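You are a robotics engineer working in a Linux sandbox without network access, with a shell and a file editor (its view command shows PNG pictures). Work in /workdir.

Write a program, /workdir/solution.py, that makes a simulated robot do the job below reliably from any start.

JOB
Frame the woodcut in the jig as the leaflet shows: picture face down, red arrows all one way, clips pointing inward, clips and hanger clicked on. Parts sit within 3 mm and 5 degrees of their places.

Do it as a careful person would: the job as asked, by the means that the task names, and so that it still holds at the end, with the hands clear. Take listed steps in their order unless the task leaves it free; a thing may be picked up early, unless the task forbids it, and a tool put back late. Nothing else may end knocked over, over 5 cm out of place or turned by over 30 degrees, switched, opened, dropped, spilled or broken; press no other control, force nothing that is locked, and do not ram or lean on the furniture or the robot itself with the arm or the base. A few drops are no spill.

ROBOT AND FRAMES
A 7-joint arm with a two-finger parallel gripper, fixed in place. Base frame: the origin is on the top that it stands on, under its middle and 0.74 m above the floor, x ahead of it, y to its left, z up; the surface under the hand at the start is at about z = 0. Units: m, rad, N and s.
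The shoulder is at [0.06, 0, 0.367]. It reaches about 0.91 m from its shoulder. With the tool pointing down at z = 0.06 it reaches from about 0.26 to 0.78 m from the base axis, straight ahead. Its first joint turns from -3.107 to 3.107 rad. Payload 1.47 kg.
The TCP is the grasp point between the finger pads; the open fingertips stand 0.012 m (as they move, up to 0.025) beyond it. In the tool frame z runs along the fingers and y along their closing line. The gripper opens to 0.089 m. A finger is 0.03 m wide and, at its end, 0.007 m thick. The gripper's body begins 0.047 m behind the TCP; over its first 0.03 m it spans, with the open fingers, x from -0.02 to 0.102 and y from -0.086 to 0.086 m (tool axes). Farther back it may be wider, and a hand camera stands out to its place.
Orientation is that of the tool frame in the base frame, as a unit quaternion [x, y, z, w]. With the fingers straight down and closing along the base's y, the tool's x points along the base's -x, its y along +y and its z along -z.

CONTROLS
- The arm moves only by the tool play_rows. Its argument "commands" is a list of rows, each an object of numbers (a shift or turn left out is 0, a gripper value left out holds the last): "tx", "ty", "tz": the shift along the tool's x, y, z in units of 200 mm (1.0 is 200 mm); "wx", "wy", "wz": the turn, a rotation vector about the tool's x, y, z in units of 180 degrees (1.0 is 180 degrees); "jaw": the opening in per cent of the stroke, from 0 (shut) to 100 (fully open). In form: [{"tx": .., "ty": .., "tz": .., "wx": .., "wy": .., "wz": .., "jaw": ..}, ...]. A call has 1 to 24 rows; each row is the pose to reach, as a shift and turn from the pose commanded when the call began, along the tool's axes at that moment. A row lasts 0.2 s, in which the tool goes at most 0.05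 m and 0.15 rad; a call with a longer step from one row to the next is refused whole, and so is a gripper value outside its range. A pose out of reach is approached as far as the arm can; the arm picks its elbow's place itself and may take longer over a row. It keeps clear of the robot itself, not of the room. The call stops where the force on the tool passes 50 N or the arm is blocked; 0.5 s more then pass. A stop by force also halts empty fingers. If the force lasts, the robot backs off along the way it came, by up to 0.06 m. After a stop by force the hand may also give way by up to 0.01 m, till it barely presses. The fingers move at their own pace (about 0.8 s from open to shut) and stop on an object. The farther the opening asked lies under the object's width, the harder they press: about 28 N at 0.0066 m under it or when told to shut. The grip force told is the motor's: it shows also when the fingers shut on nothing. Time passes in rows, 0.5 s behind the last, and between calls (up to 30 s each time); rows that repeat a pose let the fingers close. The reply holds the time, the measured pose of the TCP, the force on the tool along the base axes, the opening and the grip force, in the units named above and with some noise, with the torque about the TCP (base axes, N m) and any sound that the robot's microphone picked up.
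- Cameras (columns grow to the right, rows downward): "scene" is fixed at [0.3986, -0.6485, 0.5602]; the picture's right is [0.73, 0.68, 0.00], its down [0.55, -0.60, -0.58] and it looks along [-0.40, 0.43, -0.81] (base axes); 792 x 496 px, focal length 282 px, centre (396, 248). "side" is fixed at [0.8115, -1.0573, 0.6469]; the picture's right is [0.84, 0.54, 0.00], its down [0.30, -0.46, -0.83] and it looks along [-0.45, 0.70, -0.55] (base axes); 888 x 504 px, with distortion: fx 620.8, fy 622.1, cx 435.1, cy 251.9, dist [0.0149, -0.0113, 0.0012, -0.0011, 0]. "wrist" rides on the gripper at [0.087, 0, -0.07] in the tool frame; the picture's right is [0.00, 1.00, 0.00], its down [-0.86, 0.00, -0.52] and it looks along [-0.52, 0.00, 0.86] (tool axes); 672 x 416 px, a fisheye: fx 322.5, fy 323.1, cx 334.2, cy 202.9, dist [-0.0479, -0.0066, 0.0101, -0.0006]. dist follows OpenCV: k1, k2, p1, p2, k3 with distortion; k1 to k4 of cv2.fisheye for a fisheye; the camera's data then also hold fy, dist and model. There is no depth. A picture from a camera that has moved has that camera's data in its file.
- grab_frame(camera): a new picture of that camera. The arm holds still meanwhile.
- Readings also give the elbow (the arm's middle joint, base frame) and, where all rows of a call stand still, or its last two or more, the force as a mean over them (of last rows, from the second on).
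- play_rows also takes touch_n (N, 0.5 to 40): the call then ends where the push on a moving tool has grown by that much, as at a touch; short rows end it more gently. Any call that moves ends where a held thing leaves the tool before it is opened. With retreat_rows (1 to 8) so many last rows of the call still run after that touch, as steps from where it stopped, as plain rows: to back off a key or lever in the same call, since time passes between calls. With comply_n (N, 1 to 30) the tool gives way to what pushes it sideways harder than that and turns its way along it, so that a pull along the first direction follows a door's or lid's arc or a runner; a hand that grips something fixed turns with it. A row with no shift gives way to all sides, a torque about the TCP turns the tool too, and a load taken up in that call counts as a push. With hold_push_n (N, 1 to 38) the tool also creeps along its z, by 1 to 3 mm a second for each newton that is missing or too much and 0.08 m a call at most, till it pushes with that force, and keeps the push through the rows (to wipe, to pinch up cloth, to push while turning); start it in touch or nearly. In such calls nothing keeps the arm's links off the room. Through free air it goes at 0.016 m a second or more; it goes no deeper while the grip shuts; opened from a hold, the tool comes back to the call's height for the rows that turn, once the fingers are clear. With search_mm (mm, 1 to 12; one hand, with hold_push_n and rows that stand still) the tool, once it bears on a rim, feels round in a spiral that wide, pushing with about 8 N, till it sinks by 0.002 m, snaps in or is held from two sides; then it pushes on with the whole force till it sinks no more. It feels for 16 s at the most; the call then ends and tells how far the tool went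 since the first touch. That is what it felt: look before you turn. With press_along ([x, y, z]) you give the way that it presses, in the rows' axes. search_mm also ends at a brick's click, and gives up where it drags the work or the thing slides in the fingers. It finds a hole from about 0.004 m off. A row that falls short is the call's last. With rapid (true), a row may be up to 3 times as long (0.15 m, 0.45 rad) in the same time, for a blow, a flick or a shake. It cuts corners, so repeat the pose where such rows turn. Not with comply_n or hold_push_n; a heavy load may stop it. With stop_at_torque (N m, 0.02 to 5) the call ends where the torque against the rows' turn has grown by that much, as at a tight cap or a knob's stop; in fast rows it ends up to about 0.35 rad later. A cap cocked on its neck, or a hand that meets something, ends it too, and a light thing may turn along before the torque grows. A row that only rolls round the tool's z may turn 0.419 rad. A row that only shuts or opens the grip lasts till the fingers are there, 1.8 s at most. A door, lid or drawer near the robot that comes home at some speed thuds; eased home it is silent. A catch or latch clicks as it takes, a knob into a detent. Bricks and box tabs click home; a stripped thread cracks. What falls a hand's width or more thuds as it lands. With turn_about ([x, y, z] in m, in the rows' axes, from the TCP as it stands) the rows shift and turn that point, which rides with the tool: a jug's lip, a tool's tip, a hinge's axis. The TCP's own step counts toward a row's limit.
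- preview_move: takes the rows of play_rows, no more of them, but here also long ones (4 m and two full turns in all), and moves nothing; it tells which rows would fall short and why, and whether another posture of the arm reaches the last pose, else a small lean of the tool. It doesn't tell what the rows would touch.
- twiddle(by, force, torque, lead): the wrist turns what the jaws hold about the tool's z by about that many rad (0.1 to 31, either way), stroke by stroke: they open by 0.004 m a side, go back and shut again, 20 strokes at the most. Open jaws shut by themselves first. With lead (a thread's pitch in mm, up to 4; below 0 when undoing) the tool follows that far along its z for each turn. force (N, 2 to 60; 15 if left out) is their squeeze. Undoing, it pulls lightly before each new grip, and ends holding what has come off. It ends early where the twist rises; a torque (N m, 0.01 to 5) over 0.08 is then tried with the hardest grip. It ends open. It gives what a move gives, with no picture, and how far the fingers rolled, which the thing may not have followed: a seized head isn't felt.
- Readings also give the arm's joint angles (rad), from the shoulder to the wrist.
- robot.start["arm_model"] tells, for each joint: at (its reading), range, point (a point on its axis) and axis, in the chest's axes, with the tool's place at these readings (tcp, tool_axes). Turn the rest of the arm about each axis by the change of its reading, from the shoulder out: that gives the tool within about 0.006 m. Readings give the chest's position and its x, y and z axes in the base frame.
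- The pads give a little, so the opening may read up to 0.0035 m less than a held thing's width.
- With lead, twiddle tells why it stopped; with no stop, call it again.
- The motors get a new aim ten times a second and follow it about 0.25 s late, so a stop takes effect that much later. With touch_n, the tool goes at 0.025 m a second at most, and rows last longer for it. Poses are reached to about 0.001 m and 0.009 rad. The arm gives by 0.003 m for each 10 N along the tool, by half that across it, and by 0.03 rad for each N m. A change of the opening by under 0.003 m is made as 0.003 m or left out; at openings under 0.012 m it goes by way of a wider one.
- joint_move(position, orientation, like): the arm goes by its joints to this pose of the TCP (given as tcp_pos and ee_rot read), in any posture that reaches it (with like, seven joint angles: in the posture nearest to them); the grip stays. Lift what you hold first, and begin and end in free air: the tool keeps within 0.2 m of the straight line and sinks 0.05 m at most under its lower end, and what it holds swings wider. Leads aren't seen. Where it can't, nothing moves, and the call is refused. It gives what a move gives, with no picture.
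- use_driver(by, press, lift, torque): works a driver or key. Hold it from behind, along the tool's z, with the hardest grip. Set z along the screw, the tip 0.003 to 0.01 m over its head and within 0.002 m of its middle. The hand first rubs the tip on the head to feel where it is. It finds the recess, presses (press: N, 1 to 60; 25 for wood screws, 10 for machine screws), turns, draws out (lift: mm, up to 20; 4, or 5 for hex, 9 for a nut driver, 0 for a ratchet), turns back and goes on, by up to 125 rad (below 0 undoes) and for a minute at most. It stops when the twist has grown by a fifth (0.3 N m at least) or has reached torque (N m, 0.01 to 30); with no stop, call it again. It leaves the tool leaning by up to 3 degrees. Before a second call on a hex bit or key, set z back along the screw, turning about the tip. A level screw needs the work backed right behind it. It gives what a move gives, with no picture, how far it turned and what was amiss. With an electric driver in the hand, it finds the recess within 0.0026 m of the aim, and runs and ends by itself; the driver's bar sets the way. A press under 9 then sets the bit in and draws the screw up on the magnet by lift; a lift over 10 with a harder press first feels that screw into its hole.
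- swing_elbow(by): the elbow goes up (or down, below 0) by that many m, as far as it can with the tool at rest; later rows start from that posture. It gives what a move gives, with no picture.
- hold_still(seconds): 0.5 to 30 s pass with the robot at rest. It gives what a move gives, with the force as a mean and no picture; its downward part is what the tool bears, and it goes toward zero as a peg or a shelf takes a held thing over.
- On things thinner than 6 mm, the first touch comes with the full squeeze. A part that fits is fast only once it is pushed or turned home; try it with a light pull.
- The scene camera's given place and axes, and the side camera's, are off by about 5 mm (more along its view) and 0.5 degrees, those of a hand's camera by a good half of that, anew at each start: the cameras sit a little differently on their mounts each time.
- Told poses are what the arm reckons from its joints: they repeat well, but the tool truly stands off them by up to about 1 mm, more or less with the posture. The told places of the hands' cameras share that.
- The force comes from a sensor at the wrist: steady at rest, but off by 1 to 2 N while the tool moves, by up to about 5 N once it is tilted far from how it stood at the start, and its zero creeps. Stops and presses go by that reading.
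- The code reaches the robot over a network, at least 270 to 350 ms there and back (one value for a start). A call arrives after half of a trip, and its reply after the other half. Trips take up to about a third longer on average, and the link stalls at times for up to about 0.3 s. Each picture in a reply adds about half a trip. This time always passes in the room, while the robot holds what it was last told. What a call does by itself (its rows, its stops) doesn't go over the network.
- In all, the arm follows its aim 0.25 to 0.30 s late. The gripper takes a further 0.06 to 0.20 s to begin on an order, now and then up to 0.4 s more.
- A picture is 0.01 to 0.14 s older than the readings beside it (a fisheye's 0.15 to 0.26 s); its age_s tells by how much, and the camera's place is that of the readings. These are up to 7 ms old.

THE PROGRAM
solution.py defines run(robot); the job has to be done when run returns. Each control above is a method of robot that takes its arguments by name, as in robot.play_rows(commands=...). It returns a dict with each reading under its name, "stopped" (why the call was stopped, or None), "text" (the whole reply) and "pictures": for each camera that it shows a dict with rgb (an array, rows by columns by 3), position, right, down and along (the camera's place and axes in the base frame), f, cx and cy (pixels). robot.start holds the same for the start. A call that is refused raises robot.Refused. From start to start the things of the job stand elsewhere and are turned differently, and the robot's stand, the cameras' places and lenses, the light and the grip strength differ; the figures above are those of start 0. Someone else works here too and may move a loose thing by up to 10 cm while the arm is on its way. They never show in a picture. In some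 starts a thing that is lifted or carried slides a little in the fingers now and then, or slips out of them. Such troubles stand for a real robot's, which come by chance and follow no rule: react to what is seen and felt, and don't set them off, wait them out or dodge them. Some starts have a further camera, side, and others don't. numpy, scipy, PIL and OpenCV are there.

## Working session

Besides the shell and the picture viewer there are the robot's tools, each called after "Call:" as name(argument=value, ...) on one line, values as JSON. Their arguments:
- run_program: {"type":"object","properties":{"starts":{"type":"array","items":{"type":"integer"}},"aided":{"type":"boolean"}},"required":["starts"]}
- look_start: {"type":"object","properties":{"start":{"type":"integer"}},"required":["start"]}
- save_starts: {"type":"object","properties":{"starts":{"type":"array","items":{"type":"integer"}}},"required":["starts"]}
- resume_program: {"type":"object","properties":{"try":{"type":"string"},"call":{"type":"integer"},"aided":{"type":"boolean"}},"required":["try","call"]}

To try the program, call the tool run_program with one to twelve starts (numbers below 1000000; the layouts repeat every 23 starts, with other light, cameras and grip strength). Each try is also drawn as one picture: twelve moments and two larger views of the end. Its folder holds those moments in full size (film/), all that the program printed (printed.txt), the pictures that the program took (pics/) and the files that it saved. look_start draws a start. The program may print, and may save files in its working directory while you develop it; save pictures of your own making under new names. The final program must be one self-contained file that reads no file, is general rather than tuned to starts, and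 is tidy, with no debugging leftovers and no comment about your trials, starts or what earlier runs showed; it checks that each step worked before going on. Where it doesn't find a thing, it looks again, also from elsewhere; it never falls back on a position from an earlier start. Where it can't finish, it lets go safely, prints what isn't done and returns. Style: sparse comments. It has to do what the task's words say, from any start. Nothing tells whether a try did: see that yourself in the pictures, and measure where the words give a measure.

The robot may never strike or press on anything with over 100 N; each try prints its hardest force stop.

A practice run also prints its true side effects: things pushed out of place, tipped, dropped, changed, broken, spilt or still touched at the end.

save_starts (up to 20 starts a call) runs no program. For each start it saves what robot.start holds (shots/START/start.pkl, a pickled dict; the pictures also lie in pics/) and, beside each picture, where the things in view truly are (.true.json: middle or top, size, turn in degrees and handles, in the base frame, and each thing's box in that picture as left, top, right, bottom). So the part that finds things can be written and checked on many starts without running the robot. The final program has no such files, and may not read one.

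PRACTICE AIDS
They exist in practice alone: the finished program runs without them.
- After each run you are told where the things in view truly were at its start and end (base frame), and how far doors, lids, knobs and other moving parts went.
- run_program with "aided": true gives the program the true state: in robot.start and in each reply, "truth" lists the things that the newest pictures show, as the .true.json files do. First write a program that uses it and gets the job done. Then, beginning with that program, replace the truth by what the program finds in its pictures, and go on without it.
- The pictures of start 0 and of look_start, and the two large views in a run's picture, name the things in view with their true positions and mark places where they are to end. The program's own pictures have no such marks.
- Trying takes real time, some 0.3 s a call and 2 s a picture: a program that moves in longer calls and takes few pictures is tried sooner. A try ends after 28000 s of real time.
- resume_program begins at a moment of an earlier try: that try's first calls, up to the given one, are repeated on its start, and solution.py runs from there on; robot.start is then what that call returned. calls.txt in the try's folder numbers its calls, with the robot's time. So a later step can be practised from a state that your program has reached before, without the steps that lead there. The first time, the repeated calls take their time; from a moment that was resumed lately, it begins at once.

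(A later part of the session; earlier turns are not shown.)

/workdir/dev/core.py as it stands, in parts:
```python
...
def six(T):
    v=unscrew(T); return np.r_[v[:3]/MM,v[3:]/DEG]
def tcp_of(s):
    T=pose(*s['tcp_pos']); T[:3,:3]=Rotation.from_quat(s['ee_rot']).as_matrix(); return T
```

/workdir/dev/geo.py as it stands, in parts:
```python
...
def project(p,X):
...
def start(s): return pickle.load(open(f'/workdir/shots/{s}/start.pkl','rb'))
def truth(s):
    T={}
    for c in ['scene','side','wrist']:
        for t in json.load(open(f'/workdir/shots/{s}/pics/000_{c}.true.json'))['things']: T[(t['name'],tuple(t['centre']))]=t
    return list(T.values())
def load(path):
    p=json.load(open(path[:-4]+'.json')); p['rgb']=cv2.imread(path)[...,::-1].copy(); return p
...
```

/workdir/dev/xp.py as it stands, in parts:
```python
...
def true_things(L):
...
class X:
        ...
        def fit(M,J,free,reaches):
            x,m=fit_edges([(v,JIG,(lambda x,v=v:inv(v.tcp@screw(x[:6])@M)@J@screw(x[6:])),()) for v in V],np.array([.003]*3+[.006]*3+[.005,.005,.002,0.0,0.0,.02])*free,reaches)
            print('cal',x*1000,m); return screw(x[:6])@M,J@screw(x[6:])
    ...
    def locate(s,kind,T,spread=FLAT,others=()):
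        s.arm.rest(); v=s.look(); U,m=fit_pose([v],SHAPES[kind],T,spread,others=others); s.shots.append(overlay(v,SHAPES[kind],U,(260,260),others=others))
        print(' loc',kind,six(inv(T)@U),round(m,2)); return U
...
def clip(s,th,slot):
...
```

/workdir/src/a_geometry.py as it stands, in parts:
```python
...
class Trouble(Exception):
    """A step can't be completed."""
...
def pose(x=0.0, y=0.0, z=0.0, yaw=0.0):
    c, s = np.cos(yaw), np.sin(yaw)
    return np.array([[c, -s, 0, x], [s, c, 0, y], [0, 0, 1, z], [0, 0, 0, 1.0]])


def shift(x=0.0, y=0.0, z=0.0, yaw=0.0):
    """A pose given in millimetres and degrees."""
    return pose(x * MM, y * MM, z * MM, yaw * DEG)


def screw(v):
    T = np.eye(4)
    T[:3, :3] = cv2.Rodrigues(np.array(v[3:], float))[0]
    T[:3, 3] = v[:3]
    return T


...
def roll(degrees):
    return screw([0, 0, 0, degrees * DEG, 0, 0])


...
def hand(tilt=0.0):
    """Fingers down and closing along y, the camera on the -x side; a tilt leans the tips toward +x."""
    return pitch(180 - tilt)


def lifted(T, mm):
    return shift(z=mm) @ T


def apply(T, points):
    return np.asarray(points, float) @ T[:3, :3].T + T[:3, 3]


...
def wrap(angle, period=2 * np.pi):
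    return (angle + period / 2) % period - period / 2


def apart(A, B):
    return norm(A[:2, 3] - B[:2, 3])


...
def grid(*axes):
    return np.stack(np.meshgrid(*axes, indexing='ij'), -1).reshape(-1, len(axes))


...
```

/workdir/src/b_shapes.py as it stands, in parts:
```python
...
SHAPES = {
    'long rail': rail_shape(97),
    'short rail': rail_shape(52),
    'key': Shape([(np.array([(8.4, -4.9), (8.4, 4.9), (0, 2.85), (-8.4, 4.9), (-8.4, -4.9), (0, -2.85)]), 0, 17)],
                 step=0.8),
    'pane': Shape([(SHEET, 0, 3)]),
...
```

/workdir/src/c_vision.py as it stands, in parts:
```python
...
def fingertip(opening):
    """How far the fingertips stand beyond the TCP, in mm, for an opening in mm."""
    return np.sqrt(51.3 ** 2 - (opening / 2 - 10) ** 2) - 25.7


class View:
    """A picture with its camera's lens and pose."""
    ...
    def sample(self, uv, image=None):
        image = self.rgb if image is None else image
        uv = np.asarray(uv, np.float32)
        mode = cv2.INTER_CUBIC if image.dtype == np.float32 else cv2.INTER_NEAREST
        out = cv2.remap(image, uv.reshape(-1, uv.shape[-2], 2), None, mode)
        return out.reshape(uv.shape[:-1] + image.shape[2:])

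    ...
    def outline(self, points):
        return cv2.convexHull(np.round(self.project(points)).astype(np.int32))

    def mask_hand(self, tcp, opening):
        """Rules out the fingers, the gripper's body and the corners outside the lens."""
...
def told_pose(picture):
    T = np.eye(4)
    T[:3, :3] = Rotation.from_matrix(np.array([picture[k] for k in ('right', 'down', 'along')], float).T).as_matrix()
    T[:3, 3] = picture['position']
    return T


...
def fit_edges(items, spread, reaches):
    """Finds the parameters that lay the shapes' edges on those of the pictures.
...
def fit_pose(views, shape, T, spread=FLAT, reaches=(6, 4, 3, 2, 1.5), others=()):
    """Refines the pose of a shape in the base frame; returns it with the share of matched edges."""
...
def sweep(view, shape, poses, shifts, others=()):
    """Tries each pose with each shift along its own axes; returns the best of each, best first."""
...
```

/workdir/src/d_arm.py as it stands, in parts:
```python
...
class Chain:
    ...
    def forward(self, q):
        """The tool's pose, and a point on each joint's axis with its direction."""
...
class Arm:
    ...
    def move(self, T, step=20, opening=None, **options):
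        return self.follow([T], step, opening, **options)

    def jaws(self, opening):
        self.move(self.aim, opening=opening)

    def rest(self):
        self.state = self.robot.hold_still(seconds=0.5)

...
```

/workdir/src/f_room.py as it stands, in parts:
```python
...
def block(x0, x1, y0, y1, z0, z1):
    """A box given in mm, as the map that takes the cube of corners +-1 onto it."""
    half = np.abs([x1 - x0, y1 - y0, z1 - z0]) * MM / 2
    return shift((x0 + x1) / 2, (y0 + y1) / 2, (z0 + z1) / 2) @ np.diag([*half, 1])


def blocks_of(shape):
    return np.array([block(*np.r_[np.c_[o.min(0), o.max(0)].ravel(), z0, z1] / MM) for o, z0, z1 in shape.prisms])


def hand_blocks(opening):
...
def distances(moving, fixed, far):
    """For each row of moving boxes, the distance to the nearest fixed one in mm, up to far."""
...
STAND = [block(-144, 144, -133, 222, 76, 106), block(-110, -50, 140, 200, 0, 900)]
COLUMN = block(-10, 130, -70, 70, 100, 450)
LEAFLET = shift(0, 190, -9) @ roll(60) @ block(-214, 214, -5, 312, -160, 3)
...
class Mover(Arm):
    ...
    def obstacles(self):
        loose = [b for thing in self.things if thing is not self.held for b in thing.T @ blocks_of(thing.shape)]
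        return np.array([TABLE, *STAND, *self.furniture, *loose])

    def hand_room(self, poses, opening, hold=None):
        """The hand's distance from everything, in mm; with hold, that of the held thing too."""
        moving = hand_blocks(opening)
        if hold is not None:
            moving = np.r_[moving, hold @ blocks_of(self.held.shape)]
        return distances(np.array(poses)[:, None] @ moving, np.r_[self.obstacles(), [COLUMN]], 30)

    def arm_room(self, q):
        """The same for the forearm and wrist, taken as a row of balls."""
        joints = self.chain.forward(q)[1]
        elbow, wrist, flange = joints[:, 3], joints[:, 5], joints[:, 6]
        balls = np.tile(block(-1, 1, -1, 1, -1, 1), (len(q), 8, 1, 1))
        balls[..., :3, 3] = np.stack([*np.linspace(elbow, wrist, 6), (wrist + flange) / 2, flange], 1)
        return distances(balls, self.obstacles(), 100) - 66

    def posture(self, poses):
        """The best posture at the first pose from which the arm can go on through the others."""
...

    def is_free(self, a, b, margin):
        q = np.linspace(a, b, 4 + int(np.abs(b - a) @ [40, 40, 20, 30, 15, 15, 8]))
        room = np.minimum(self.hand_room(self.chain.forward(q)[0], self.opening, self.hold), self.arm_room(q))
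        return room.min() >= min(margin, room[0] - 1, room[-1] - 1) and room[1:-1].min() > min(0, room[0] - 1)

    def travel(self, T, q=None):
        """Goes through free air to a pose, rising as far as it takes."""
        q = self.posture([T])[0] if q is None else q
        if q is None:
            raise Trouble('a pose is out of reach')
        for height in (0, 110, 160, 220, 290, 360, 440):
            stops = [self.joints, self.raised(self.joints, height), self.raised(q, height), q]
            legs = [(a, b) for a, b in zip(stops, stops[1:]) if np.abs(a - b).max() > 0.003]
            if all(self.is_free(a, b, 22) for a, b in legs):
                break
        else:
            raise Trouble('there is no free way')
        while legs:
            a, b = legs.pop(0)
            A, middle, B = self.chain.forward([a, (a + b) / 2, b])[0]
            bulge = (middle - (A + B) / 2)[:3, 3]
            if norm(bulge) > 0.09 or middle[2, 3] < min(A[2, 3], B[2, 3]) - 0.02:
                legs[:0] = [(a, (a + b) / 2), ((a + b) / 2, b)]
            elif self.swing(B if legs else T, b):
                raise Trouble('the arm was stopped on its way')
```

```bash
cd /workdir; cat > src/e_finding.py <<'EOF'


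# Finding things

def tones(rgb):
    """Lightness, redness (red over green) and yellowness (green over blue), as logarithms."""
    r, g, b = np.moveaxis(np.log(np.maximum(rgb, 0) + 8), -1, 0)
    return np.stack([(r + g + b) / 3, r - g, g - b], -1)


def ramp(x, low, high):
    return np.clip((x - low) / (high - low), 0, 1)


def likeness(kind, tone):
    """How much each cell of a plan looks like the stuff of a part; tones are relative to the table's."""
    light, red, yellow = np.moveaxis(tone, -1, 0)
    around = cv2.medianBlur(np.uint8(255 * ramp(light, -2, 1)), 25) / 85 - 2
    plain = ramp(np.abs(red) + np.abs(yellow), 0.2, 0.1)
    cream = ramp(yellow, 0.02, 0.06) * ramp(yellow, 0.3, 0.2) * ramp(red, 0.14, 0.1)
    if kind == 'jig':
        return ramp(yellow, 0.07, 0.17) * (yellow > red) * (light > -0.3)
    if 'rail' in kind:
        return ramp(red, 0.08, 0.18) * ramp(red - yellow, -0.06, 0) * ramp(light, 0, -0.15)
    return {'key': cream * ramp(light - around, 0.03, 0.18),
            'clip': ramp(yellow - 1.8 * np.abs(red), 0.04, 0.2),
            'backing': ramp(yellow, 0.24, 0.32) * ramp(red, 0.1, 0.17),
            'mount': ramp(red, -0.05, -0.13),
            'card': np.maximum(cream * ramp(light, -0.1, 0.1), ramp(red - yellow, 0.02, 0.1) * ramp(light, -0.7, -0.4)),
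            'pane': ramp(light, -0.2, 0.3) * ramp(red, -0.1, -0.04) * ramp(red, 0.25, 0.15),
            'hanger': plain * ramp(np.abs(light - around), 0.05, 0.3)}[kind]


def patches(view, kind, half, z, span, inside):
    """Where a rectangle of that half size stands out in the part's colours: (score, pose), best first."""
    cell = span / 150
    steps = np.arange(-150, 151) * cell
    points = (grid(steps, steps, [z]) + [*view.T[:2, 3], 0]).reshape(301, 301, 3)
    uv = view.project(points)
    seen = (view.sample(uv, view.valid) > 0) & inside(points) & (np.hypot(steps, steps[:, None]) < span)
    if seen.sum() < 1000:
        return []
    tone = tones(view.sample(uv))
    tone = (tone - np.median(tone[seen], 0)) * seen[..., None]
    evidence = likeness(kind, tone)
    evidence = np.where(seen, evidence, np.median(evidence[seen])).astype(np.float32)
    n = int((norm(half) + 16 * MM) / cell)
    offsets = grid(np.arange(-n, n + 1), np.arange(-n, n + 1), [0]) * cell
    yaws, scores = np.arange(0, np.pi, min(0.6, 6 * MM / half[0])), []
    for yaw in yaws:
        beyond = (np.abs(apply(pose(yaw=-yaw), offsets)[:, :2]) - half).max(1).reshape(2 * n + 1, -1)
        body, rim = beyond < 0, (beyond > 4 * MM) & (beyond < 15 * MM)
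        scores.append(cv2.filter2D(evidence, -1, np.float32(body / body.sum() - rim / rim.sum())))
    best, turn = np.max(scores, 0) * seen, np.argmax(scores, 0)
    peaks = np.argwhere((best > 0.1) & (best == ndimage.maximum_filter(best, 1 + int(25 * MM / cell))))
    return sorted(((best[i, j], pose(*points[i, j, :2], 0, yaws[turn[i, j]])) for i, j in peaks), key=lambda p: -p[0])


def redness(view, T, xs, ys):
    return np.percentile(tones(view.sample(view.project(apply(T, grid(xs, ys, [0]) * MM))))[:, 1], 93)


def find_jig(view):
    """The pose of the large pale board, turned by its red arrow, or None."""
    found = patches(view, 'jig', np.array([124, 79]) * MM, 9 * MM, min(1.0, 2 * view.T[2, 3]),
                    lambda p: norm(p, axis=-1) < 0.83)
    if not found or found[0][0] < 0.6:
        return None
    return max((found[0][1] @ shift(0, 0, 9, yaw) for yaw in (0, 180)),
               key=lambda T: redness(view, T, np.arange(-12, 13, 2), np.arange(56, 78, 2)))


def detect(view, kind, inside):
    """All parts of a kind that a picture shows: (pose, match)."""
    shape, found = SHAPES[kind], []
    low, high = shape.corners.min(0), shape.corners.max(0)
    half, middle = (high - low)[:2] / 2, (high + low) / 2
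    levels = (RACK, 0) if kind in SHEETS else (0,)
    for score, T in patches(view, kind, half, levels[0] * MM + 0.7 * high[2], 1.3 * view.T[2, 3], inside)[:6]:
        turns = np.arange(0, 360, 15) if shape.radius < 25 * MM else [a + b for a in (0, 180) for b in range(-4, 5, 2)]
        poses = [T @ shift(0, 0, z, a) @ pose(*-middle[:2]) for a in turns for z in levels]
        steps = np.arange(-7, 8) * view.T[2, 3] / 230
        rough = sweep(view, shape, poses, grid(steps, steps, [0]))
        fits = [fit_pose([view], shape, U, FLAT, (3, 2, 2, 1.5)) for _, U in rough[:3]]
        if fits:
            found.append((*max(fits, key=lambda fit: fit[1]), score))
    return found
EOF
cat >> src/b_shapes.py <<'EOF'
SHEETS = ('pane', 'mount', 'card', 'backing')
RACK = 12
EOF
cd dev; cat > d1.py <<'EOF'
from core import *
from xp import true_things
import geo,json,time,sys
JS=pickle.load(open('jigs.pkl','rb'))
R={}; tt=0
for k in range(int(sys.argv[1]),int(sys.argv[2])):
    s=geo.start(k); v=View(s['pictures']['wrist']); v.mask_hand(tcp_of(s),88.7); J=JS[k]
    Jf=find_jig(View(s['pictures']['scene'])); e=six(inv(J)@Jf) if Jf is not None else None
    if e is None or np.abs(e).max()>6: print('jig',k,e)
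    for B in [J@block(-126,126,-81,81,-9,9),J@shift(0,190,-9)@roll(60)@block(-214,214,0,312,-2,2),STAND[0]]:
        P=apply(B,grid(*[np.linspace(-1,1,9)]*3)); P=P[apply(inv(v.T),P)[:,2]>0.02]
        if len(P): cv2.fillConvexPoly(v.valid,v.outline(P),0)
    def inside(p):
        q=apply(inv(J),p); return (np.abs(q[...,0])<.59)&(q[...,1]>-.39)&(q[...,1]<.2)
    TT=true_things(geo.truth(k))
    for kind in SHAPES:
        t0=time.time(); F=detect(v,kind,inside); tt+=time.time()-t0; hit=set()
        for T,m,sc in F:
            near=[(i,U) for i,(kk,U) in enumerate(TT) if kk==kind and apart(T,U)<.012]
            if near:
                i,U=near[0]; hit.add(i); e=six(inv(U)@T); per=180 if kind in('key','pane','mount','card') else 360; e[5]=wrap(e[5],per)
                R.setdefault(kind,[]).append(('T',k,m,sc,e[[0,1,2,5]]))
            else: R.setdefault(kind,[]).append(('F',k,m,sc,six(inv(J)@T)[:2]))
        for i,(kk,U) in enumerate(TT):
            if kk==kind and i not in hit:
                uv=v.project(apply(U,SHAPES[kind].corners))
                if v.sample(uv,v.valid).min()>0 and norm(U[:2,3]-v.T[:2,3])<1.2*v.T[2,3]: R.setdefault(kind,[]).append(('M',k,0,0,six(inv(J)@U)[:2]))
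print('time',tt)
for kind,L in R.items():
    T=[r for r in L if r[0]=='T']; F=sorted([r for r in L if r[0]=='F'],key=lambda r:-r[2])
    print('==',kind,len(T),'match',np.percentile([r[2] for r in T],[0,10,50]) if T else '','score',np.percentile([r[3] for r in T],[0,10,50]) if T else '','err',np.percentile(np.abs([r[4] for r in T]),90,axis=0) if T else '')
    print('  badpose',[(r[1],round(r[2],2),r[4].round().tolist()) for r in T if np.abs(r[4][:3]).max()>5 or abs(r[4][3])>12])
    print('  false',len(F),[(r[1],round(float(r[2]),2),round(float(r[3]),2),r[4].round().tolist()) for r in F[:5]])
    print('  missed',[(r[1],r[4].round().tolist()) for r in L if r[0]=='M'])
EOF
python3 d1.py 0 26 2>&1 | sed 's/np.float64//g'
```

```text
jig 6 [ 35.38  -3.77   0.     0.     0.   178.46]
jig 18 [  45.01   -1.14    0.     -0.     -0.   -178.31]
jig 23 [23.4  -1.16  0.    0.    0.    1.48]
jig 24 [6.   0.22 0.   0.   0.   1.18]
jig 25 None
time 119.76060009002686
== long rail 31 match [0.3  0.38 0.66] score [0.4  0.55 0.78] err [5.3  5.88 0.   0.82]
  badpose [(4, (0.8), [-7.0, 0.0, 0.0, 1.0]), (4, (0.94), [5.0, 6.0, 0.0, 1.0]), (7, (0.87), [5.0, 2.0, 0.0, -0.0]), (10, (0.83), [4.0, -6.0, 0.0, -1.0]), (12, (0.75), [5.0, -0.0, 0.0, 0.0]), (12, (0.95), [4.0, 7.0, 0.0, 0.0]), (13, (0.31), [7.0, -3.0, 0.0, -173.0]), (14, (0.76), [-7.0, 1.0, 0.0, -0.0]), (23, (0.56), [1.0, 5.0, 0.0, -0.0]), (24, (0.37), [-5.0, -5.0, 0.0, -4.0]), (25, (0.3), [-5.0, 8.0, 0.0, -1.0])]
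  false 125 [(11, 0.59, 0.44, [126.0, -94.0]), (19, 0.49, 0.45, [322.0, -51.0]), (18, 0.43, 0.45, [197.0, -90.0]), (8, 0.43, 0.43, [296.0, -201.0]), (13, 0.42, 0.41, [112.0, -273.0])]
  missed []
== short rail 42 match [0.35 0.43 0.67] score [0.46 0.68 0.76] err [5.36 5.7  0.   0.96]
  badpose [(0, (0.46), [-1.0, -5.0, 0.0, 0.0]), (1, (0.37), [4.0, 5.0, 0.0, 1.0]), (4, (0.66), [-2.0, 6.0, 0.0, 0.0]), (4, (0.77), [-1.0, 7.0, 0.0, 1.0]), (5, (0.58), [8.0, 3.0, 0.0, -0.0]), (7, (0.8), [-5.0, 2.0, 0.0, 0.0]), (8, (0.68), [5.0, 3.0, 0.0, -0.0]), (10, (0.85), [7.0, -1.0, 0.0, -0.0]), (11, (0.74), [5.0, -0.0, 0.0, -0.0]), (14, (0.65), [-5.0, -2.0, 0.0, -0.0]), (16, (0.35), [5.0, -7.0, 0.0, -8.0]), (21, (0.54), [-9.0, -4.0, 0.0, -0.0]), (23, (0.69), [1.0, 6.0, 0.0, 1.0]), (25, (0.37), [-5.0, -9.0, 0.0, -0.0])]
  false 107 [(5, 0.71, 0.45, [71.0, -146.0]), (10, 0.6, 0.74, [64.0, -121.0]), (16, 0.55, 0.74, [-143.0, -226.0]), (6, 0.52, 0.64, [-151.0, -266.0]), (4, 0.51, 0.72, [-205.0, -228.0])]
  missed [(12, [331.0, -263.0]), (25, [447.0, -87.0])]
== key 73 match [0.38 0.49 0.67] score [0.2  0.67 0.8 ] err [6.98 6.86 0.   4.61]
  badpose [(0, (0.75), [9.0, 1.0, 0.0, -1.0]), (1, (0.74), [-6.0, -7.0, 0.0, 3.0]), (1, (0.79), [-1.0, 7.0, 0.0, 2.0]), (4, (0.8), [7.0, 3.0, 0.0, 4.0]), (4, (0.72), [-1.0, 7.0, 0.0, -1.0]), (5, (0.85), [5.0, 7.0, 0.0, -3.0]), (5, (0.62), [-8.0, -5.0, 0.0, -1.0]), (5, (0.67), [2.0, 9.0, 0.0, -2.0]), (8, (0.62), [2.0, -6.0, 0.0, 8.0]), (9, (0.53), [6.0, 2.0, 0.0, 2.0]), (10, (0.67), [-7.0, 4.0, 0.0, -2.0]), (11, (0.43), [5.0, -1.0, 0.0, -3.0]), (14, (0.87), [-8.0, -1.0, 0.0, -1.0]), (14, (0.71), [-1.0, 7.0, 0.0, 3.0]), (15, (0.71), [2.0, -7.0, 0.0, -3.0]), (20, (0.86), [-5.0, -1.0, 0.0, -1.0]), (20, (0.67), [0.0, -6.0, 0.0, 3.0]), (21, (0.38), [1.0, -7.0, 0.0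, -2.0]), (24, (0.42), [9.0, 0.0, 0.0, 4.0]), (24, (0.76), [-3.0, -9.0, 0.0, -4.0]), (24, (0.55), [-7.0, -2.0, 0.0, -2.0]), (25, (0.53), [4.0, 10.0, 0.0, 2.0]), (25, (0.61), [-9.0, 5.0, 0.0, 5.0]), (25, (0.48), [8.0, 0.0, 0.0, 1.0])]
  false 62 [(25, 0.44, 0.9, [383.0, -200.0]), (14, 0.44, 0.56, [-183.0, 175.0]), (9, 0.44, 0.29, [-219.0, 43.0]), (17, 0.43, 0.53, [118.0, -83.0]), (21, 0.42, 0.31, [-166.0, -31.0])]
  missed [(25, [396.0, -200.0])]
== pane 4 match [0.19 0.29 0.51] score [0.2  0.2  0.21] err [ 7.61  4.65 12.   56.49]
  badpose [(6, (0.19), [2.0, -6.0, -12.0, 81.0]), (8, (0.52), [-8.0, -3.0, -12.0, 0.0]), (8, (0.51), [-8.0, -3.0, -12.0, 0.0])]
  false 152 [(18, 0.57, 0.34, [-257.0, 147.0]), (9, 0.55, 0.34, [-261.0, 164.0]), (15, 0.53, 0.17, [-293.0, -54.0]), (16, 0.52, 0.33, [-232.0, 141.0]), (14, 0.49, 0.19, [-222.0, 6.0])]
  missed [(4, [-289.0, -57.0]), (12, [-248.0, -55.0]), (14, [-220.0, -40.0]), (15, [-246.0, -50.0]), (16, [-239.0, -63.0]), (18, [-253.0, -61.0]), (20, [-212.0, -44.0]), (23, [-256.0, -40.0]), (24, [-226.0, -53.0])]
== card 15 match [0.42 0.47 0.66] score [0.6  0.66 0.86] err [5.57 4.5  7.2  0.61]
  badpose [(2, (0.58), [-6.0, 2.0, 0.0, -0.0]), (4, (0.56), [-10.0, -1.0, 0.0, -0.0]), (5, (0.6), [1.0, 6.0, -12.0, 0.0]), (14, (0.63), [-5.0, 2.0, 0.0, 0.0]), (16, (0.5), [4.0, 1.0, -12.0, -1.0])]
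  false 130 [(20, 0.73, 0.19, [-176.0, -42.0]), (20, 0.7, 0.18, [-207.0, -43.0]), (14, 0.66, 0.18, [-226.0, -38.0]), (15, 0.65, 0.17, [-254.0, -59.0]), (16, 0.63, 0.17, [-252.0, -65.0])]
  missed []
== backing 15 match [0.11 0.34 0.7 ] score [0.44 0.61 0.91] err [6.13 7.81 0.   5.69]
  badpose [(1, (0.5), [-1.0, 2.0, -12.0, -0.0]), (4, (0.11), [8.0, -3.0, 0.0, 9.0]), (4, (0.23), [7.0, -8.0, 0.0, 9.0]), (5, (0.7), [-0.0, 7.0, 0.0, 0.0]), (14, (0.62), [-4.0, -5.0, 0.0, -0.0]), (15, (0.7), [-5.0, 0.0, 0.0, -0.0]), (24, (0.63), [2.0, -8.0, 0.0, -0.0])]
  false 112 [(4, 0.45, 0.18, [-303.0, 42.0]), (9, 0.44, 0.28, [268.0, 117.0]), (6, 0.42, 0.27, [199.0, 72.0]), (22, 0.39, 0.15, [-248.0, -3.0]), (22, 0.37, 0.15, [-207.0, 15.0])]
  missed []
== clip 86 match [0.04 0.55 0.71] score [0.12 0.46 0.64] err [ 6.74  7.52  0.   50.03]
  badpose [(0, (0.83), [-7.0, 1.0, 0.0, -2.0]), (1, (0.6), [-1.0, -8.0, 0.0, 78.0]), (1, (0.67), [7.0, -8.0, 0.0, 130.0]), (2, (0.52), [-0.0, -4.0, 0.0, -25.0]), (2, (0.68), [10.0, 4.0, 0.0, -179.0]), (2, (0.05), [6.0, -10.0, 0.0, 33.0]), (4, (0.83), [-8.0, 1.0, 0.0, -0.0]), (4, (0.26), [3.0, 8.0, 0.0, 50.0]), (4, (0.26), [3.0, 8.0, 0.0, 50.0]), (5, (0.68), [-6.0, 9.0, 0.0, 2.0]), (5, (0.79), [8.0, 3.0, 0.0, -2.0]), (5, (0.56), [10.0, 4.0, 0.0, -0.0]), (5, (0.6), [-8.0, 0.0, 0.0, -6.0]), (7, (0.73), [-2.0, -4.0, 0.0, -74.0]), (7, (0.92), [-4.0, 0.0, 0.0, 106.0]), (9, (0.59), [-1.0, -5.0, 0.0, 6.0]), (10, (0.66), [3.0, 7.0, 0.0, 4.0]), (10, (0.6), [-6.0, -1.0, 0.0, -10.0]), (10, (0.62), [-6.0, -1.0, 0.0, -9.0]), (10, (0.62), [-6.0, -2.0, 0.0, 17.0]), (12, (0.72), [-7.0, 1.0, 0.0, -0.0]), (13, (0.62), [-2.0, -4.0, 0.0, -51.0]), (14, (0.86), [1.0, 6.0, 0.0, 1.0]), (14, (0.68), [8.0, -1.0, 0.0, 6.0]), (14, (0.67), [-3.0, 6.0, 0.0, -2.0]), (20, (0.69), [3.0,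 -5.0, 0.0, 16.0]), (21, (0.58), [2.0, -9.0, 0.0, -2.0]), (21, (0.55), [2.0, -9.0, 0.0, -2.0]), (24, (0.64), [-3.0, -9.0, 0.0, 3.0]), (25, (0.66), [0.0, -7.0, 0.0, 1.0]), (25, (0.64), [-7.0, 6.0, 0.0, 2.0]), (25, (0.05), [-4.0, -4.0, 0.0, -162.0]), (25, (0.04), [-4.0, -4.0, 0.0, -177.0])]
  false 19 [(13, 0.61, 0.11, [364.0, -232.0]), (10, 0.56, 0.68, [-139.0, -125.0]), (1, 0.52, 0.47, [74.0, 142.0]), (14, 0.35, 0.18, [38.0, 145.0]), (14, 0.35, 0.18, [38.0, 145.0])]
  missed []
== hanger 0 match  score  err 
  badpose []
  false 156 [(1, 0.84, 0.67, [136.0, 22.0]), (13, 0.81, 0.74, [-102.0, 88.0]), (20, 0.75, 0.61, [164.0, 74.0]), (14, 0.73, 0.84, [142.0, 120.0]), (25, 0.68, 0.77, [-12.0, -112.0])]
  missed []
== mount 15 match [0.58 0.61 0.73] score [0.32 0.38 0.52] err [8.16 4.27 0.   0.63]
  badpose [(2, (0.78), [-7.0, 1.0, 0.0, -0.0]), (9, (0.77), [-11.0, -2.0, -12.0, -0.0]), (12, (0.76), [-8.0, -3.0, 0.0, 1.0]), (12, (0.58), [8.0, -3.0, 0.0, 1.0]), (14, (0.78), [-6.0, 1.0, 0.0, 0.0]), (24, (0.61), [-5.0, -4.0, 0.0, 0.0])]
  false 82 [(4, 0.78, 0.5, [-301.0, 31.0]), (20, 0.74, 0.32, [-179.0, 47.0]), (5, 0.73, 0.51, [-257.0, 36.0]), (8, 0.56, 0.26, [-262.0, -57.0]), (14, 0.56, 0.33, [-199.0, 52.0])]
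  missed [(4, [-289.0, 33.0]), (5, [-244.0, 33.0]), (10, [-243.0, -1.0])]
```

```bash
cd /workdir; python3 - <<'EOF'
p='/workdir/src/e_finding.py'; s=open(p).read()
s=s.replace('''def patches(view, kind, half, z, span, inside):''','''def patches(view, kind, half, centre, span, inside):''')
s=s.replace("points = (grid(steps, steps, [z]) + [*view.T[:2, 3], 0]).reshape(301, 301, 3)","points = (grid(steps, steps, [0]) + centre).reshape(301, 301, 3)")
s=s.replace('''    found = patches(view, 'jig', np.array([124, 79]) * MM, 9 * MM, min(1.0, 2 * view.T[2, 3]),
                    lambda p: norm(p, axis=-1) < 0.83)''','''    found = patches(view, 'jig', np.array([124, 79]) * MM, [0, 0, 9 * MM], 0.83, lambda points: True)''')
s=s.replace('''    for score, T in patches(view, kind, half, levels[0] * MM + 0.7 * high[2], 1.3 * view.T[2, 3], inside)[:6]:''','''    centre = [*view.T[:2, 3], levels[0] * MM + 0.7 * high[2]]
    for score, T in patches(view, kind, half, centre, 1.3 * view.T[2, 3], inside)[:6]:''')
s=s.replace("n = int((norm(half) + 16 * MM) / cell)","rim_width = max(15 * MM, 4 * cell)\n    n = int((norm(half) + 1.4 * rim_width) / cell)").replace("(beyond < 15 * MM)","(beyond < rim_width)")
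open(p,'w').write(s)
p='/workdir/src/f_room.py'; s=open(p).read()
a=s.index("    def is_free"); b=s.index("    def travel")
s=s[:a]+'''    def is_free(self, a, b):
        """Whether the way between two postures keeps a margin, which may be less near its ends."""
        q = np.linspace(a, b, 4 + int(np.abs(b - a) @ [40, 40, 20, 30, 15, 15, 8]))
        poses = self.chain.forward(q)[0]
        room = np.minimum(self.hand_room(poses, self.opening, self.hold), self.arm_room(q))
        away = norm(poses[:, None, :3, 3] - poses[[0, -1], :3, 3], axis=2) / MM
        needed = np.minimum(22, (room[[0, -1]] - 1 + 0.3 * np.maximum(away - 100, 0)).min(1))
        lowest = (poses[:, None] @ self.load(self.opening, self.hold))[..., 2, :] @ [0, 0, 0, 1]
        return np.all(room >= needed) and lowest.min() > min(0.06, lowest[[0, -1]].min() - MM)

'''+s[b:]
s=s.replace("self.is_free(a, b, 22)","self.is_free(a, b)")
a=s.index("    def hand_room"); b=s.index("    def arm_room")
s=s[:a]+'''    def load(self, opening, hold):
        return hand_blocks(opening) if hold is None else np.r_[hand_blocks(opening), hold @ blocks_of(self.held.shape)]

    def hand_room(self, poses, opening, hold=None):
        """The hand's distance from everything, in mm; with hold, that of the held thing too."""
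        return distances(np.array(poses)[:, None] @ self.load(opening, hold), np.r_[self.obstacles(), [COLUMN]], 30)

'''+s[b:]
s=s.replace('''        lowest = (poses[:, None] @ self.load(self.opening, self.hold))[..., 2, :] @ [0, 0, 0, 1]
        return np.all(room >= needed) and lowest.min() > min(0.06, lowest[[0, -1]].min() - MM)''','''        heights = (poses[:, None] @ self.load(self.opening, self.hold))[..., 2, :]
        lowest = (heights[..., 3] - np.abs(heights[..., :3]).sum(2)).min(1) / MM
        return np.all(room >= needed) and lowest.min() > min(45, lowest[0] - 1, lowest[-1] - 1)''')
open(p,'w').write(s)
EOF
cat > src/g_looking.py <<'EOF'


# Looking

def tips(opening):
    """The hand's pose, fingers down, relative to the middle between its fingertips."""
    return hand() @ shift(z=-fingertip(opening))


class Looker(Mover):
    """Adds the hand's camera, which it calibrates on the jig."""

    def __init__(self, robot):
        super().__init__(robot)
        self.mount = inv(self.tcp) @ told_pose(robot.start['pictures']['wrist'])
        self.offset, self.trim, self.jig, self.screens = np.eye(4), np.eye(4), None, [STAND[0]]

    def look(self):
        self.rest()
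        picture = self.robot.grab_frame(camera='wrist')['pictures']['wrist']
        view = View(picture, self.offset @ told_pose(picture) @ self.trim)
        view.tcp, view.reading = view.T @ inv(self.mount), self.tcp
        view.mask_hand(view.tcp, self.opening)
        return view

    def views_of_room(self):
        yield View(self.robot.start['pictures']['scene'])
        yield self.look()
        self.move(lifted(self.aim, max(0, 370 - self.aim[2, 3] / MM)))
        for bearing in (0, -45, 45, -90, 90):
            self.travel(shift(yaw=bearing) @ shift(480, 0, 370, 45) @ hand())
            yield self.look()

    def find_and_calibrate(self):
        for view in self.views_of_room():
            self.jig = find_jig(view)
            if self.jig is not None and self.calibrate():
                return
        raise Trouble('the jig was not found')

    def note_jig(self, T):
        self.jig = T
        self.furniture = [T @ LEAFLET, *(T @ blocks_of(JIG))]

    def calibrate(self):
        """Fits the camera's place on the hand and the jig's pose to pictures from several sides."""
        def fit(free, reaches):
            spread = np.r_[[3 * MM] * 3, 0.006, 0.006, 0, 5 * MM, 5 * MM, 0, 0, 0, 0.02] * free
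            x, match = fit_edges([(v, JIG, lambda x, v=v: inv(v.tcp @ screw(x[:6]) @ mount) @ jig @ screw(x[6:]), ())
                                  for v in views], spread, reaches)
            return screw(x[:6]) @ mount, jig @ screw(x[6:]), match

        jig, views = self.jig, []
        self.note_jig(jig)
        self.jaws(STROKE)
        for place in ((20, 0, 130, 0), (0, 20, 130, 90), (-20, 0, 130, 180), (0, 0, 70, 180)):
            self.travel(jig @ shift(*place) @ hand())
            views.append(self.look())
        opening = self.opening
        # The told places of the camera and of the tool differ by a constant in the base frame.
        A = np.vstack([np.c_[v.reading[:3, :3], np.eye(3, 2)] for v in views])
        c = np.linalg.lstsq(A, np.concatenate([(v.T - v.reading)[:3, 3] for v in views]), rcond=None)[0]
        told, offset = pose(*c[:3]), pose(*-c[3:])
        told[:3, :3] = Rotation.from_matrix([v.reading[:3, :3].T @ v.T[:3, :3] for v in views]).mean().as_matrix()
        for view in views:
            view.tcp = offset @ view.T @ inv(told)
        mount = told
        mount, jig, match = fit(1, (14, 10, 7, 5, 3, 2))
        print('match', match)
        if match < 0.4:
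            return False
        self.move(jig @ shift(0, 0, 10, 180) @ tips(0), opening=0)
        self.jaws(0)
        if not self.move(lifted(self.aim, -18), 2, touch_n=3):
            return False
        jig[2, 3] = self.tcp[2, 3] - fingertip(0) * MM
        self.move(lifted(self.aim, 60))
        mount, jig, _ = fit(1, (3, 2))
        # Only the fingers show how the camera is turned about the tool's axis.
        bare = [View({**self.robot.start['pictures']['wrist'], 'rgb': v.rgb}) for v in views]
        x, _ = fit_edges([(v, FINGER, lambda x, k=k: inv(mount) @ pose(x[0], x[1] + k * x[2], x[3], x[4])
                           @ shift(0, k * opening / 2, fingertip(opening), 90 - 90 * k), ())
                          for v in bare for k in (1, -1)], [MM] * 4 + [0.01], (4, 3, 2, 1.5))
        mount, jig = pose(yaw=-x[4]) @ mount, jig @ pose(yaw=x[4])
        self.mount, jig, match = fit(1, (4, 3, 2, 1.5))
        print('cal', match, x * 1000, six(inv(told) @ self.mount), six(inv(self.jig) @ jig))
        self.offset, self.trim = offset, inv(told) @ self.mount
        self.note_jig(jig)
        return True

    def on_table(self, points):
        x, y, _ = np.moveaxis(apply(inv(self.jig), points) / MM, -1, 0)
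        return (np.abs(x) < 590) & (y > -395) & (y < np.where(np.abs(x) < 215, 190, 300))

    def viewpoints(self, height, focus=None):
        """Takes the camera to one place after another, each time where it sees most that is new."""
        cells = grid(np.arange(-900, 900, 20), np.arange(-900, 900, 20), [0]) * MM
        reach = norm(cells - self.chain.points[0] * [1, 1, 0], axis=1)
        cells = cells[self.on_table(cells) & (reach < 0.88) & (np.abs(cells[:, :2] - [0, 0.045]) > [0.14, 0.175]).any(1)]
        worth = np.exp(-norm(cells - (self.jig if focus is None else focus)[:3, 3], axis=1) / (0.25 if focus is None else 0.06))
        spots = [p for p in grid(np.arange(-720, 721, 80), np.arange(-720, 721, 80), np.arange(0, 360, 45))
                 if 280 < norm(p[:2] - [60, 0]) < 690 and self.on_table([*p[:2] * MM, 0])]
        poses = np.array([shift(x, y, height, yaw) @ hand() for x, y, yaw in spots])
        poses = poses[self.hand_room(poses, self.opening) > 25]
        rays = np.array([apply(inv(T @ self.mount), cells) for T in poses])
        x, y, z = np.moveaxis(rays, -1, 0)
        shown = (np.abs(x) < 0.8 * z) & (y > -0.58 * z) & (y < 0.03 * z)
        unseen = np.ones(len(cells), bool)
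        while (shown @ unseen).max() > 3:
            best = np.argmax(shown @ (worth * unseen))
            q, strain = self.posture([poses[best]])
            if strain < 1:
                self.travel(poses[best], q)
                unseen &= ~shown[best]
                yield self.look()
            shown[best] = False
EOF
cat > solution.py <<'EOF'
import sys; sys.path.insert(0,'/workdir/dev')
from core import *
import time
def run(robot):
    a=Looker(robot); t=time.time()
    a.find_and_calibrate(); V=[]
    for v in a.viewpoints(240):
        v.rgb=v.rgb.astype(np.uint8); V.append(v.__dict__)
    pickle.dump((a.jig,V),open('survey.pkl','wb')); print(len(V),a.state['t'],time.time()-t)
EOF
cd dev; python3 - <<'EOF'
from core import *
import geo
JS=pickle.load(open('jigs.pkl','rb'))
for k in range(26):
    s=geo.start(k); Jf=find_jig(View(s['pictures']['scene'])); e=six(inv(JS[k])@Jf) if Jf is not None else None
    if e is None or np.abs(e).max()>6: print('jig',k,e)
EOF
```

```text
(no output)
```

Call:
run_program(starts=[1,2])

```text
start 1: the program ran to its end; ended at 49 s after 32 calls; force stops 0; side effects: none; picture: runs/016_start1/film.png
truly, at the start (base frame, m): long frame rail middle [0.691, 0.074, 0.015], turned 161.0 degrees; long frame rail middle [0.829, -0.018, 0.015], turned 66.0 degrees; short frame rail middle [0.34, 0.266, 0.015], turned -91.0 degrees; short frame rail middle [0.435, 0.337, 0.015], turned 134.0 degrees; dovetail key middle [0.61, 0.019, 0.009], turned 150.0 degrees; dovetail key middle [0.352, -0.123, 0.009], turned -105.0 degrees; dovetail key middle [0.428, 0.158, 0.009], turned 61.0 degrees; dovetail key middle [0.473, 0.065, 0.009], turned -139.0 degrees; acrylic pane middle [0.72, -0.24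, 0.014], turned 134.0 degrees; window mount middle [0.656, -0.303, 0.013], turned 134.0 degrees; woodcut card middle [0.591, -0.366, 0.013], turned 134.0 degrees; backing board middle [0.338, 0.089, 0.017], turned 147.0 degrees; frame clip middle [0.524, 0.043, 0.006], turned 68.0 degrees; frame clip middle [0.496, 0.218, 0.006], turned -176.0 degrees; frame clip middle [0.368, -0.161, 0.006], turned -128.0 degrees; frame clip middle [0.585, 0.167, 0.006], turned 124.0 degrees
truly, at the end (base frame, m): long frame rail middle [0.691, 0.074, 0.015], turned 161.0 degrees; long frame rail middle [0.829, -0.018, 0.015], turned 66.0 degrees; short frame rail middle [0.34, 0.266, 0.015], turned -91.0 degrees; short frame rail middle [0.435, 0.337, 0.015], turned 134.0 degrees; dovetail key middle [0.61, 0.019, 0.009], turned 150.0 degrees; dovetail key middle [0.352, -0.123, 0.009], turned -105.0 degrees; dovetail key middle [0.428, 0.158, 0.009], turned 61.0 degrees; dovetail key middle [0.473, 0.065, 0.009], turned -139.0 degrees; acrylic pane middle [0.72, -0.24, 0.014], turned 134.0 degrees; window mount middle [0.656, -0.303, 0.013], turned 134.0 degrees; woodcut card middle [0.591, -0.366, 0.013], turned 134.0 degrees; backing board middle [0.338, 0.089, 0.017], turned 147.0 degrees; frame clip middle [0.524, 0.043, 0.006], turned 68.0 degrees; frame clip middle [0.496, 0.218, 0.006], turned -176.0 degrees; frame clip middle [0.368, -0.161, 0.006], turned -128.0 degrees; frame clip middle [0.585, 0.167, 0.006], turned 124.0 degrees
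match 0.3278866789014842
match 0.8432522083525605
cal 0.8436276666800863 [ 1.91 -0.23 -0.78 -2.48  1.43] [-0.54  1.7  -4.11 -0.2  -0.05 -0.13] [-3.42  1.21 -0.02  0.    0.   -0.8 ]
0 49.0 19.522007703781128

start 2: the program ran to its end; ended at 26 s after 17 calls; force stops 0; side effects: none; picture: runs/016_start2/film.png
truly, at the start (base frame, m): long frame rail middle [0.504, -0.394, 0.015], turned 153.0 degrees; long frame rail middle [0.497, -0.599, 0.015], turned -96.0 degrees; short frame rail middle [0.344, -0.042, 0.015], turned -37.0 degrees; short frame rail middle [0.321, -0.157, 0.015], turned 46.0 degrees; dovetail key middle [0.298, -0.339, 0.009], turned -75.0 degrees; dovetail key middle [0.455, -0.096, 0.009], turned 105.0 degrees; dovetail key middle [0.413, -0.179, 0.009], turned -156.0 degrees; dovetail key middle [0.424, -0.221, 0.009], turned 120.0 degrees; acrylic pane middle [0.319, -0.732, 0.014], turned 93.0 degrees; window mount middle [0.229, -0.736, 0.013], turned 93.0 degrees; woodcut card middle [0.139, -0.741, 0.013], turned 93.0 degrees; backing board middle [0.134, -0.219, 0.017], turned 106.0 degrees; frame clip middle [0.345, -0.595, 0.006], turned 26.0 degrees; frame clip middle [0.359, -0.449, 0.006], turned -80.0 degrees; frame clip middle [0.158, -0.521, 0.006], turned 3.0 degrees; frame clip middle [0.228, -0.255, 0.006], turned 60.0 degrees
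truly, at the end (base frame, m): long frame rail middle [0.504, -0.394, 0.015], turned 153.0 degrees; long frame rail middle [0.497, -0.599, 0.015], turned -96.0 degrees; short frame rail middle [0.344, -0.042, 0.015], turned -37.0 degrees; short frame rail middle [0.321, -0.157, 0.015], turned 46.0 degrees; dovetail key middle [0.298, -0.339, 0.009], turned -75.0 degrees; dovetail key middle [0.455, -0.096, 0.009], turned 105.0 degrees; dovetail key middle [0.413, -0.179, 0.009], turned -156.0 degrees; dovetail key middle [0.424, -0.221, 0.009], turned 120.0 degrees; acrylic pane middle [0.319, -0.732, 0.014], turned 93.0 degrees; window mount middle [0.229, -0.736, 0.013], turned 93.0 degrees; woodcut card middle [0.139, -0.741, 0.013], turned 93.0 degrees; backing board middle [0.134, -0.219, 0.017], turned 106.0 degrees; frame clip middle [0.345, -0.595, 0.006], turned 26.0 degrees; frame clip middle [0.359, -0.449, 0.006], turned -80.0 degrees; frame clip middle [0.158, -0.521, 0.006], turned 3.0 degrees; frame clip middle [0.228, -0.255, 0.006], turned 60.0 degrees
match 0.8472746183343924
cal 0.8480619298960983 [ 2.01  0.13 -0.88 -2.11 -0.05] [ 0.21 -0.17  3.24 -0.19  0.13  0.08] [ 0.66 -6.41  0.18  0.    0.    1.22]
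0 25.9 9.895204305648804
```

```bash
cd /workdir; python3 - <<'EOF'
p='/workdir/src/g_looking.py'; s=open(p).read()
s=s.replace("while (shown @ unseen).max() > 3:","while (shown & unseen).sum(1).max() > 8:")
s=s.replace('''            views.append(self.look())
        opening''','''            views.append(self.look())
            if len(views) == 1:
                jig = locate(views[0], JIG, jig, 20, 4)[0]
        opening''')
s=s.replace("(14, 10, 7, 5, 3, 2)","(14, 14, 10, 10, 7, 5, 3, 2)")
open(p,'w').write(s)
EOF
```

```text
(no output)
```

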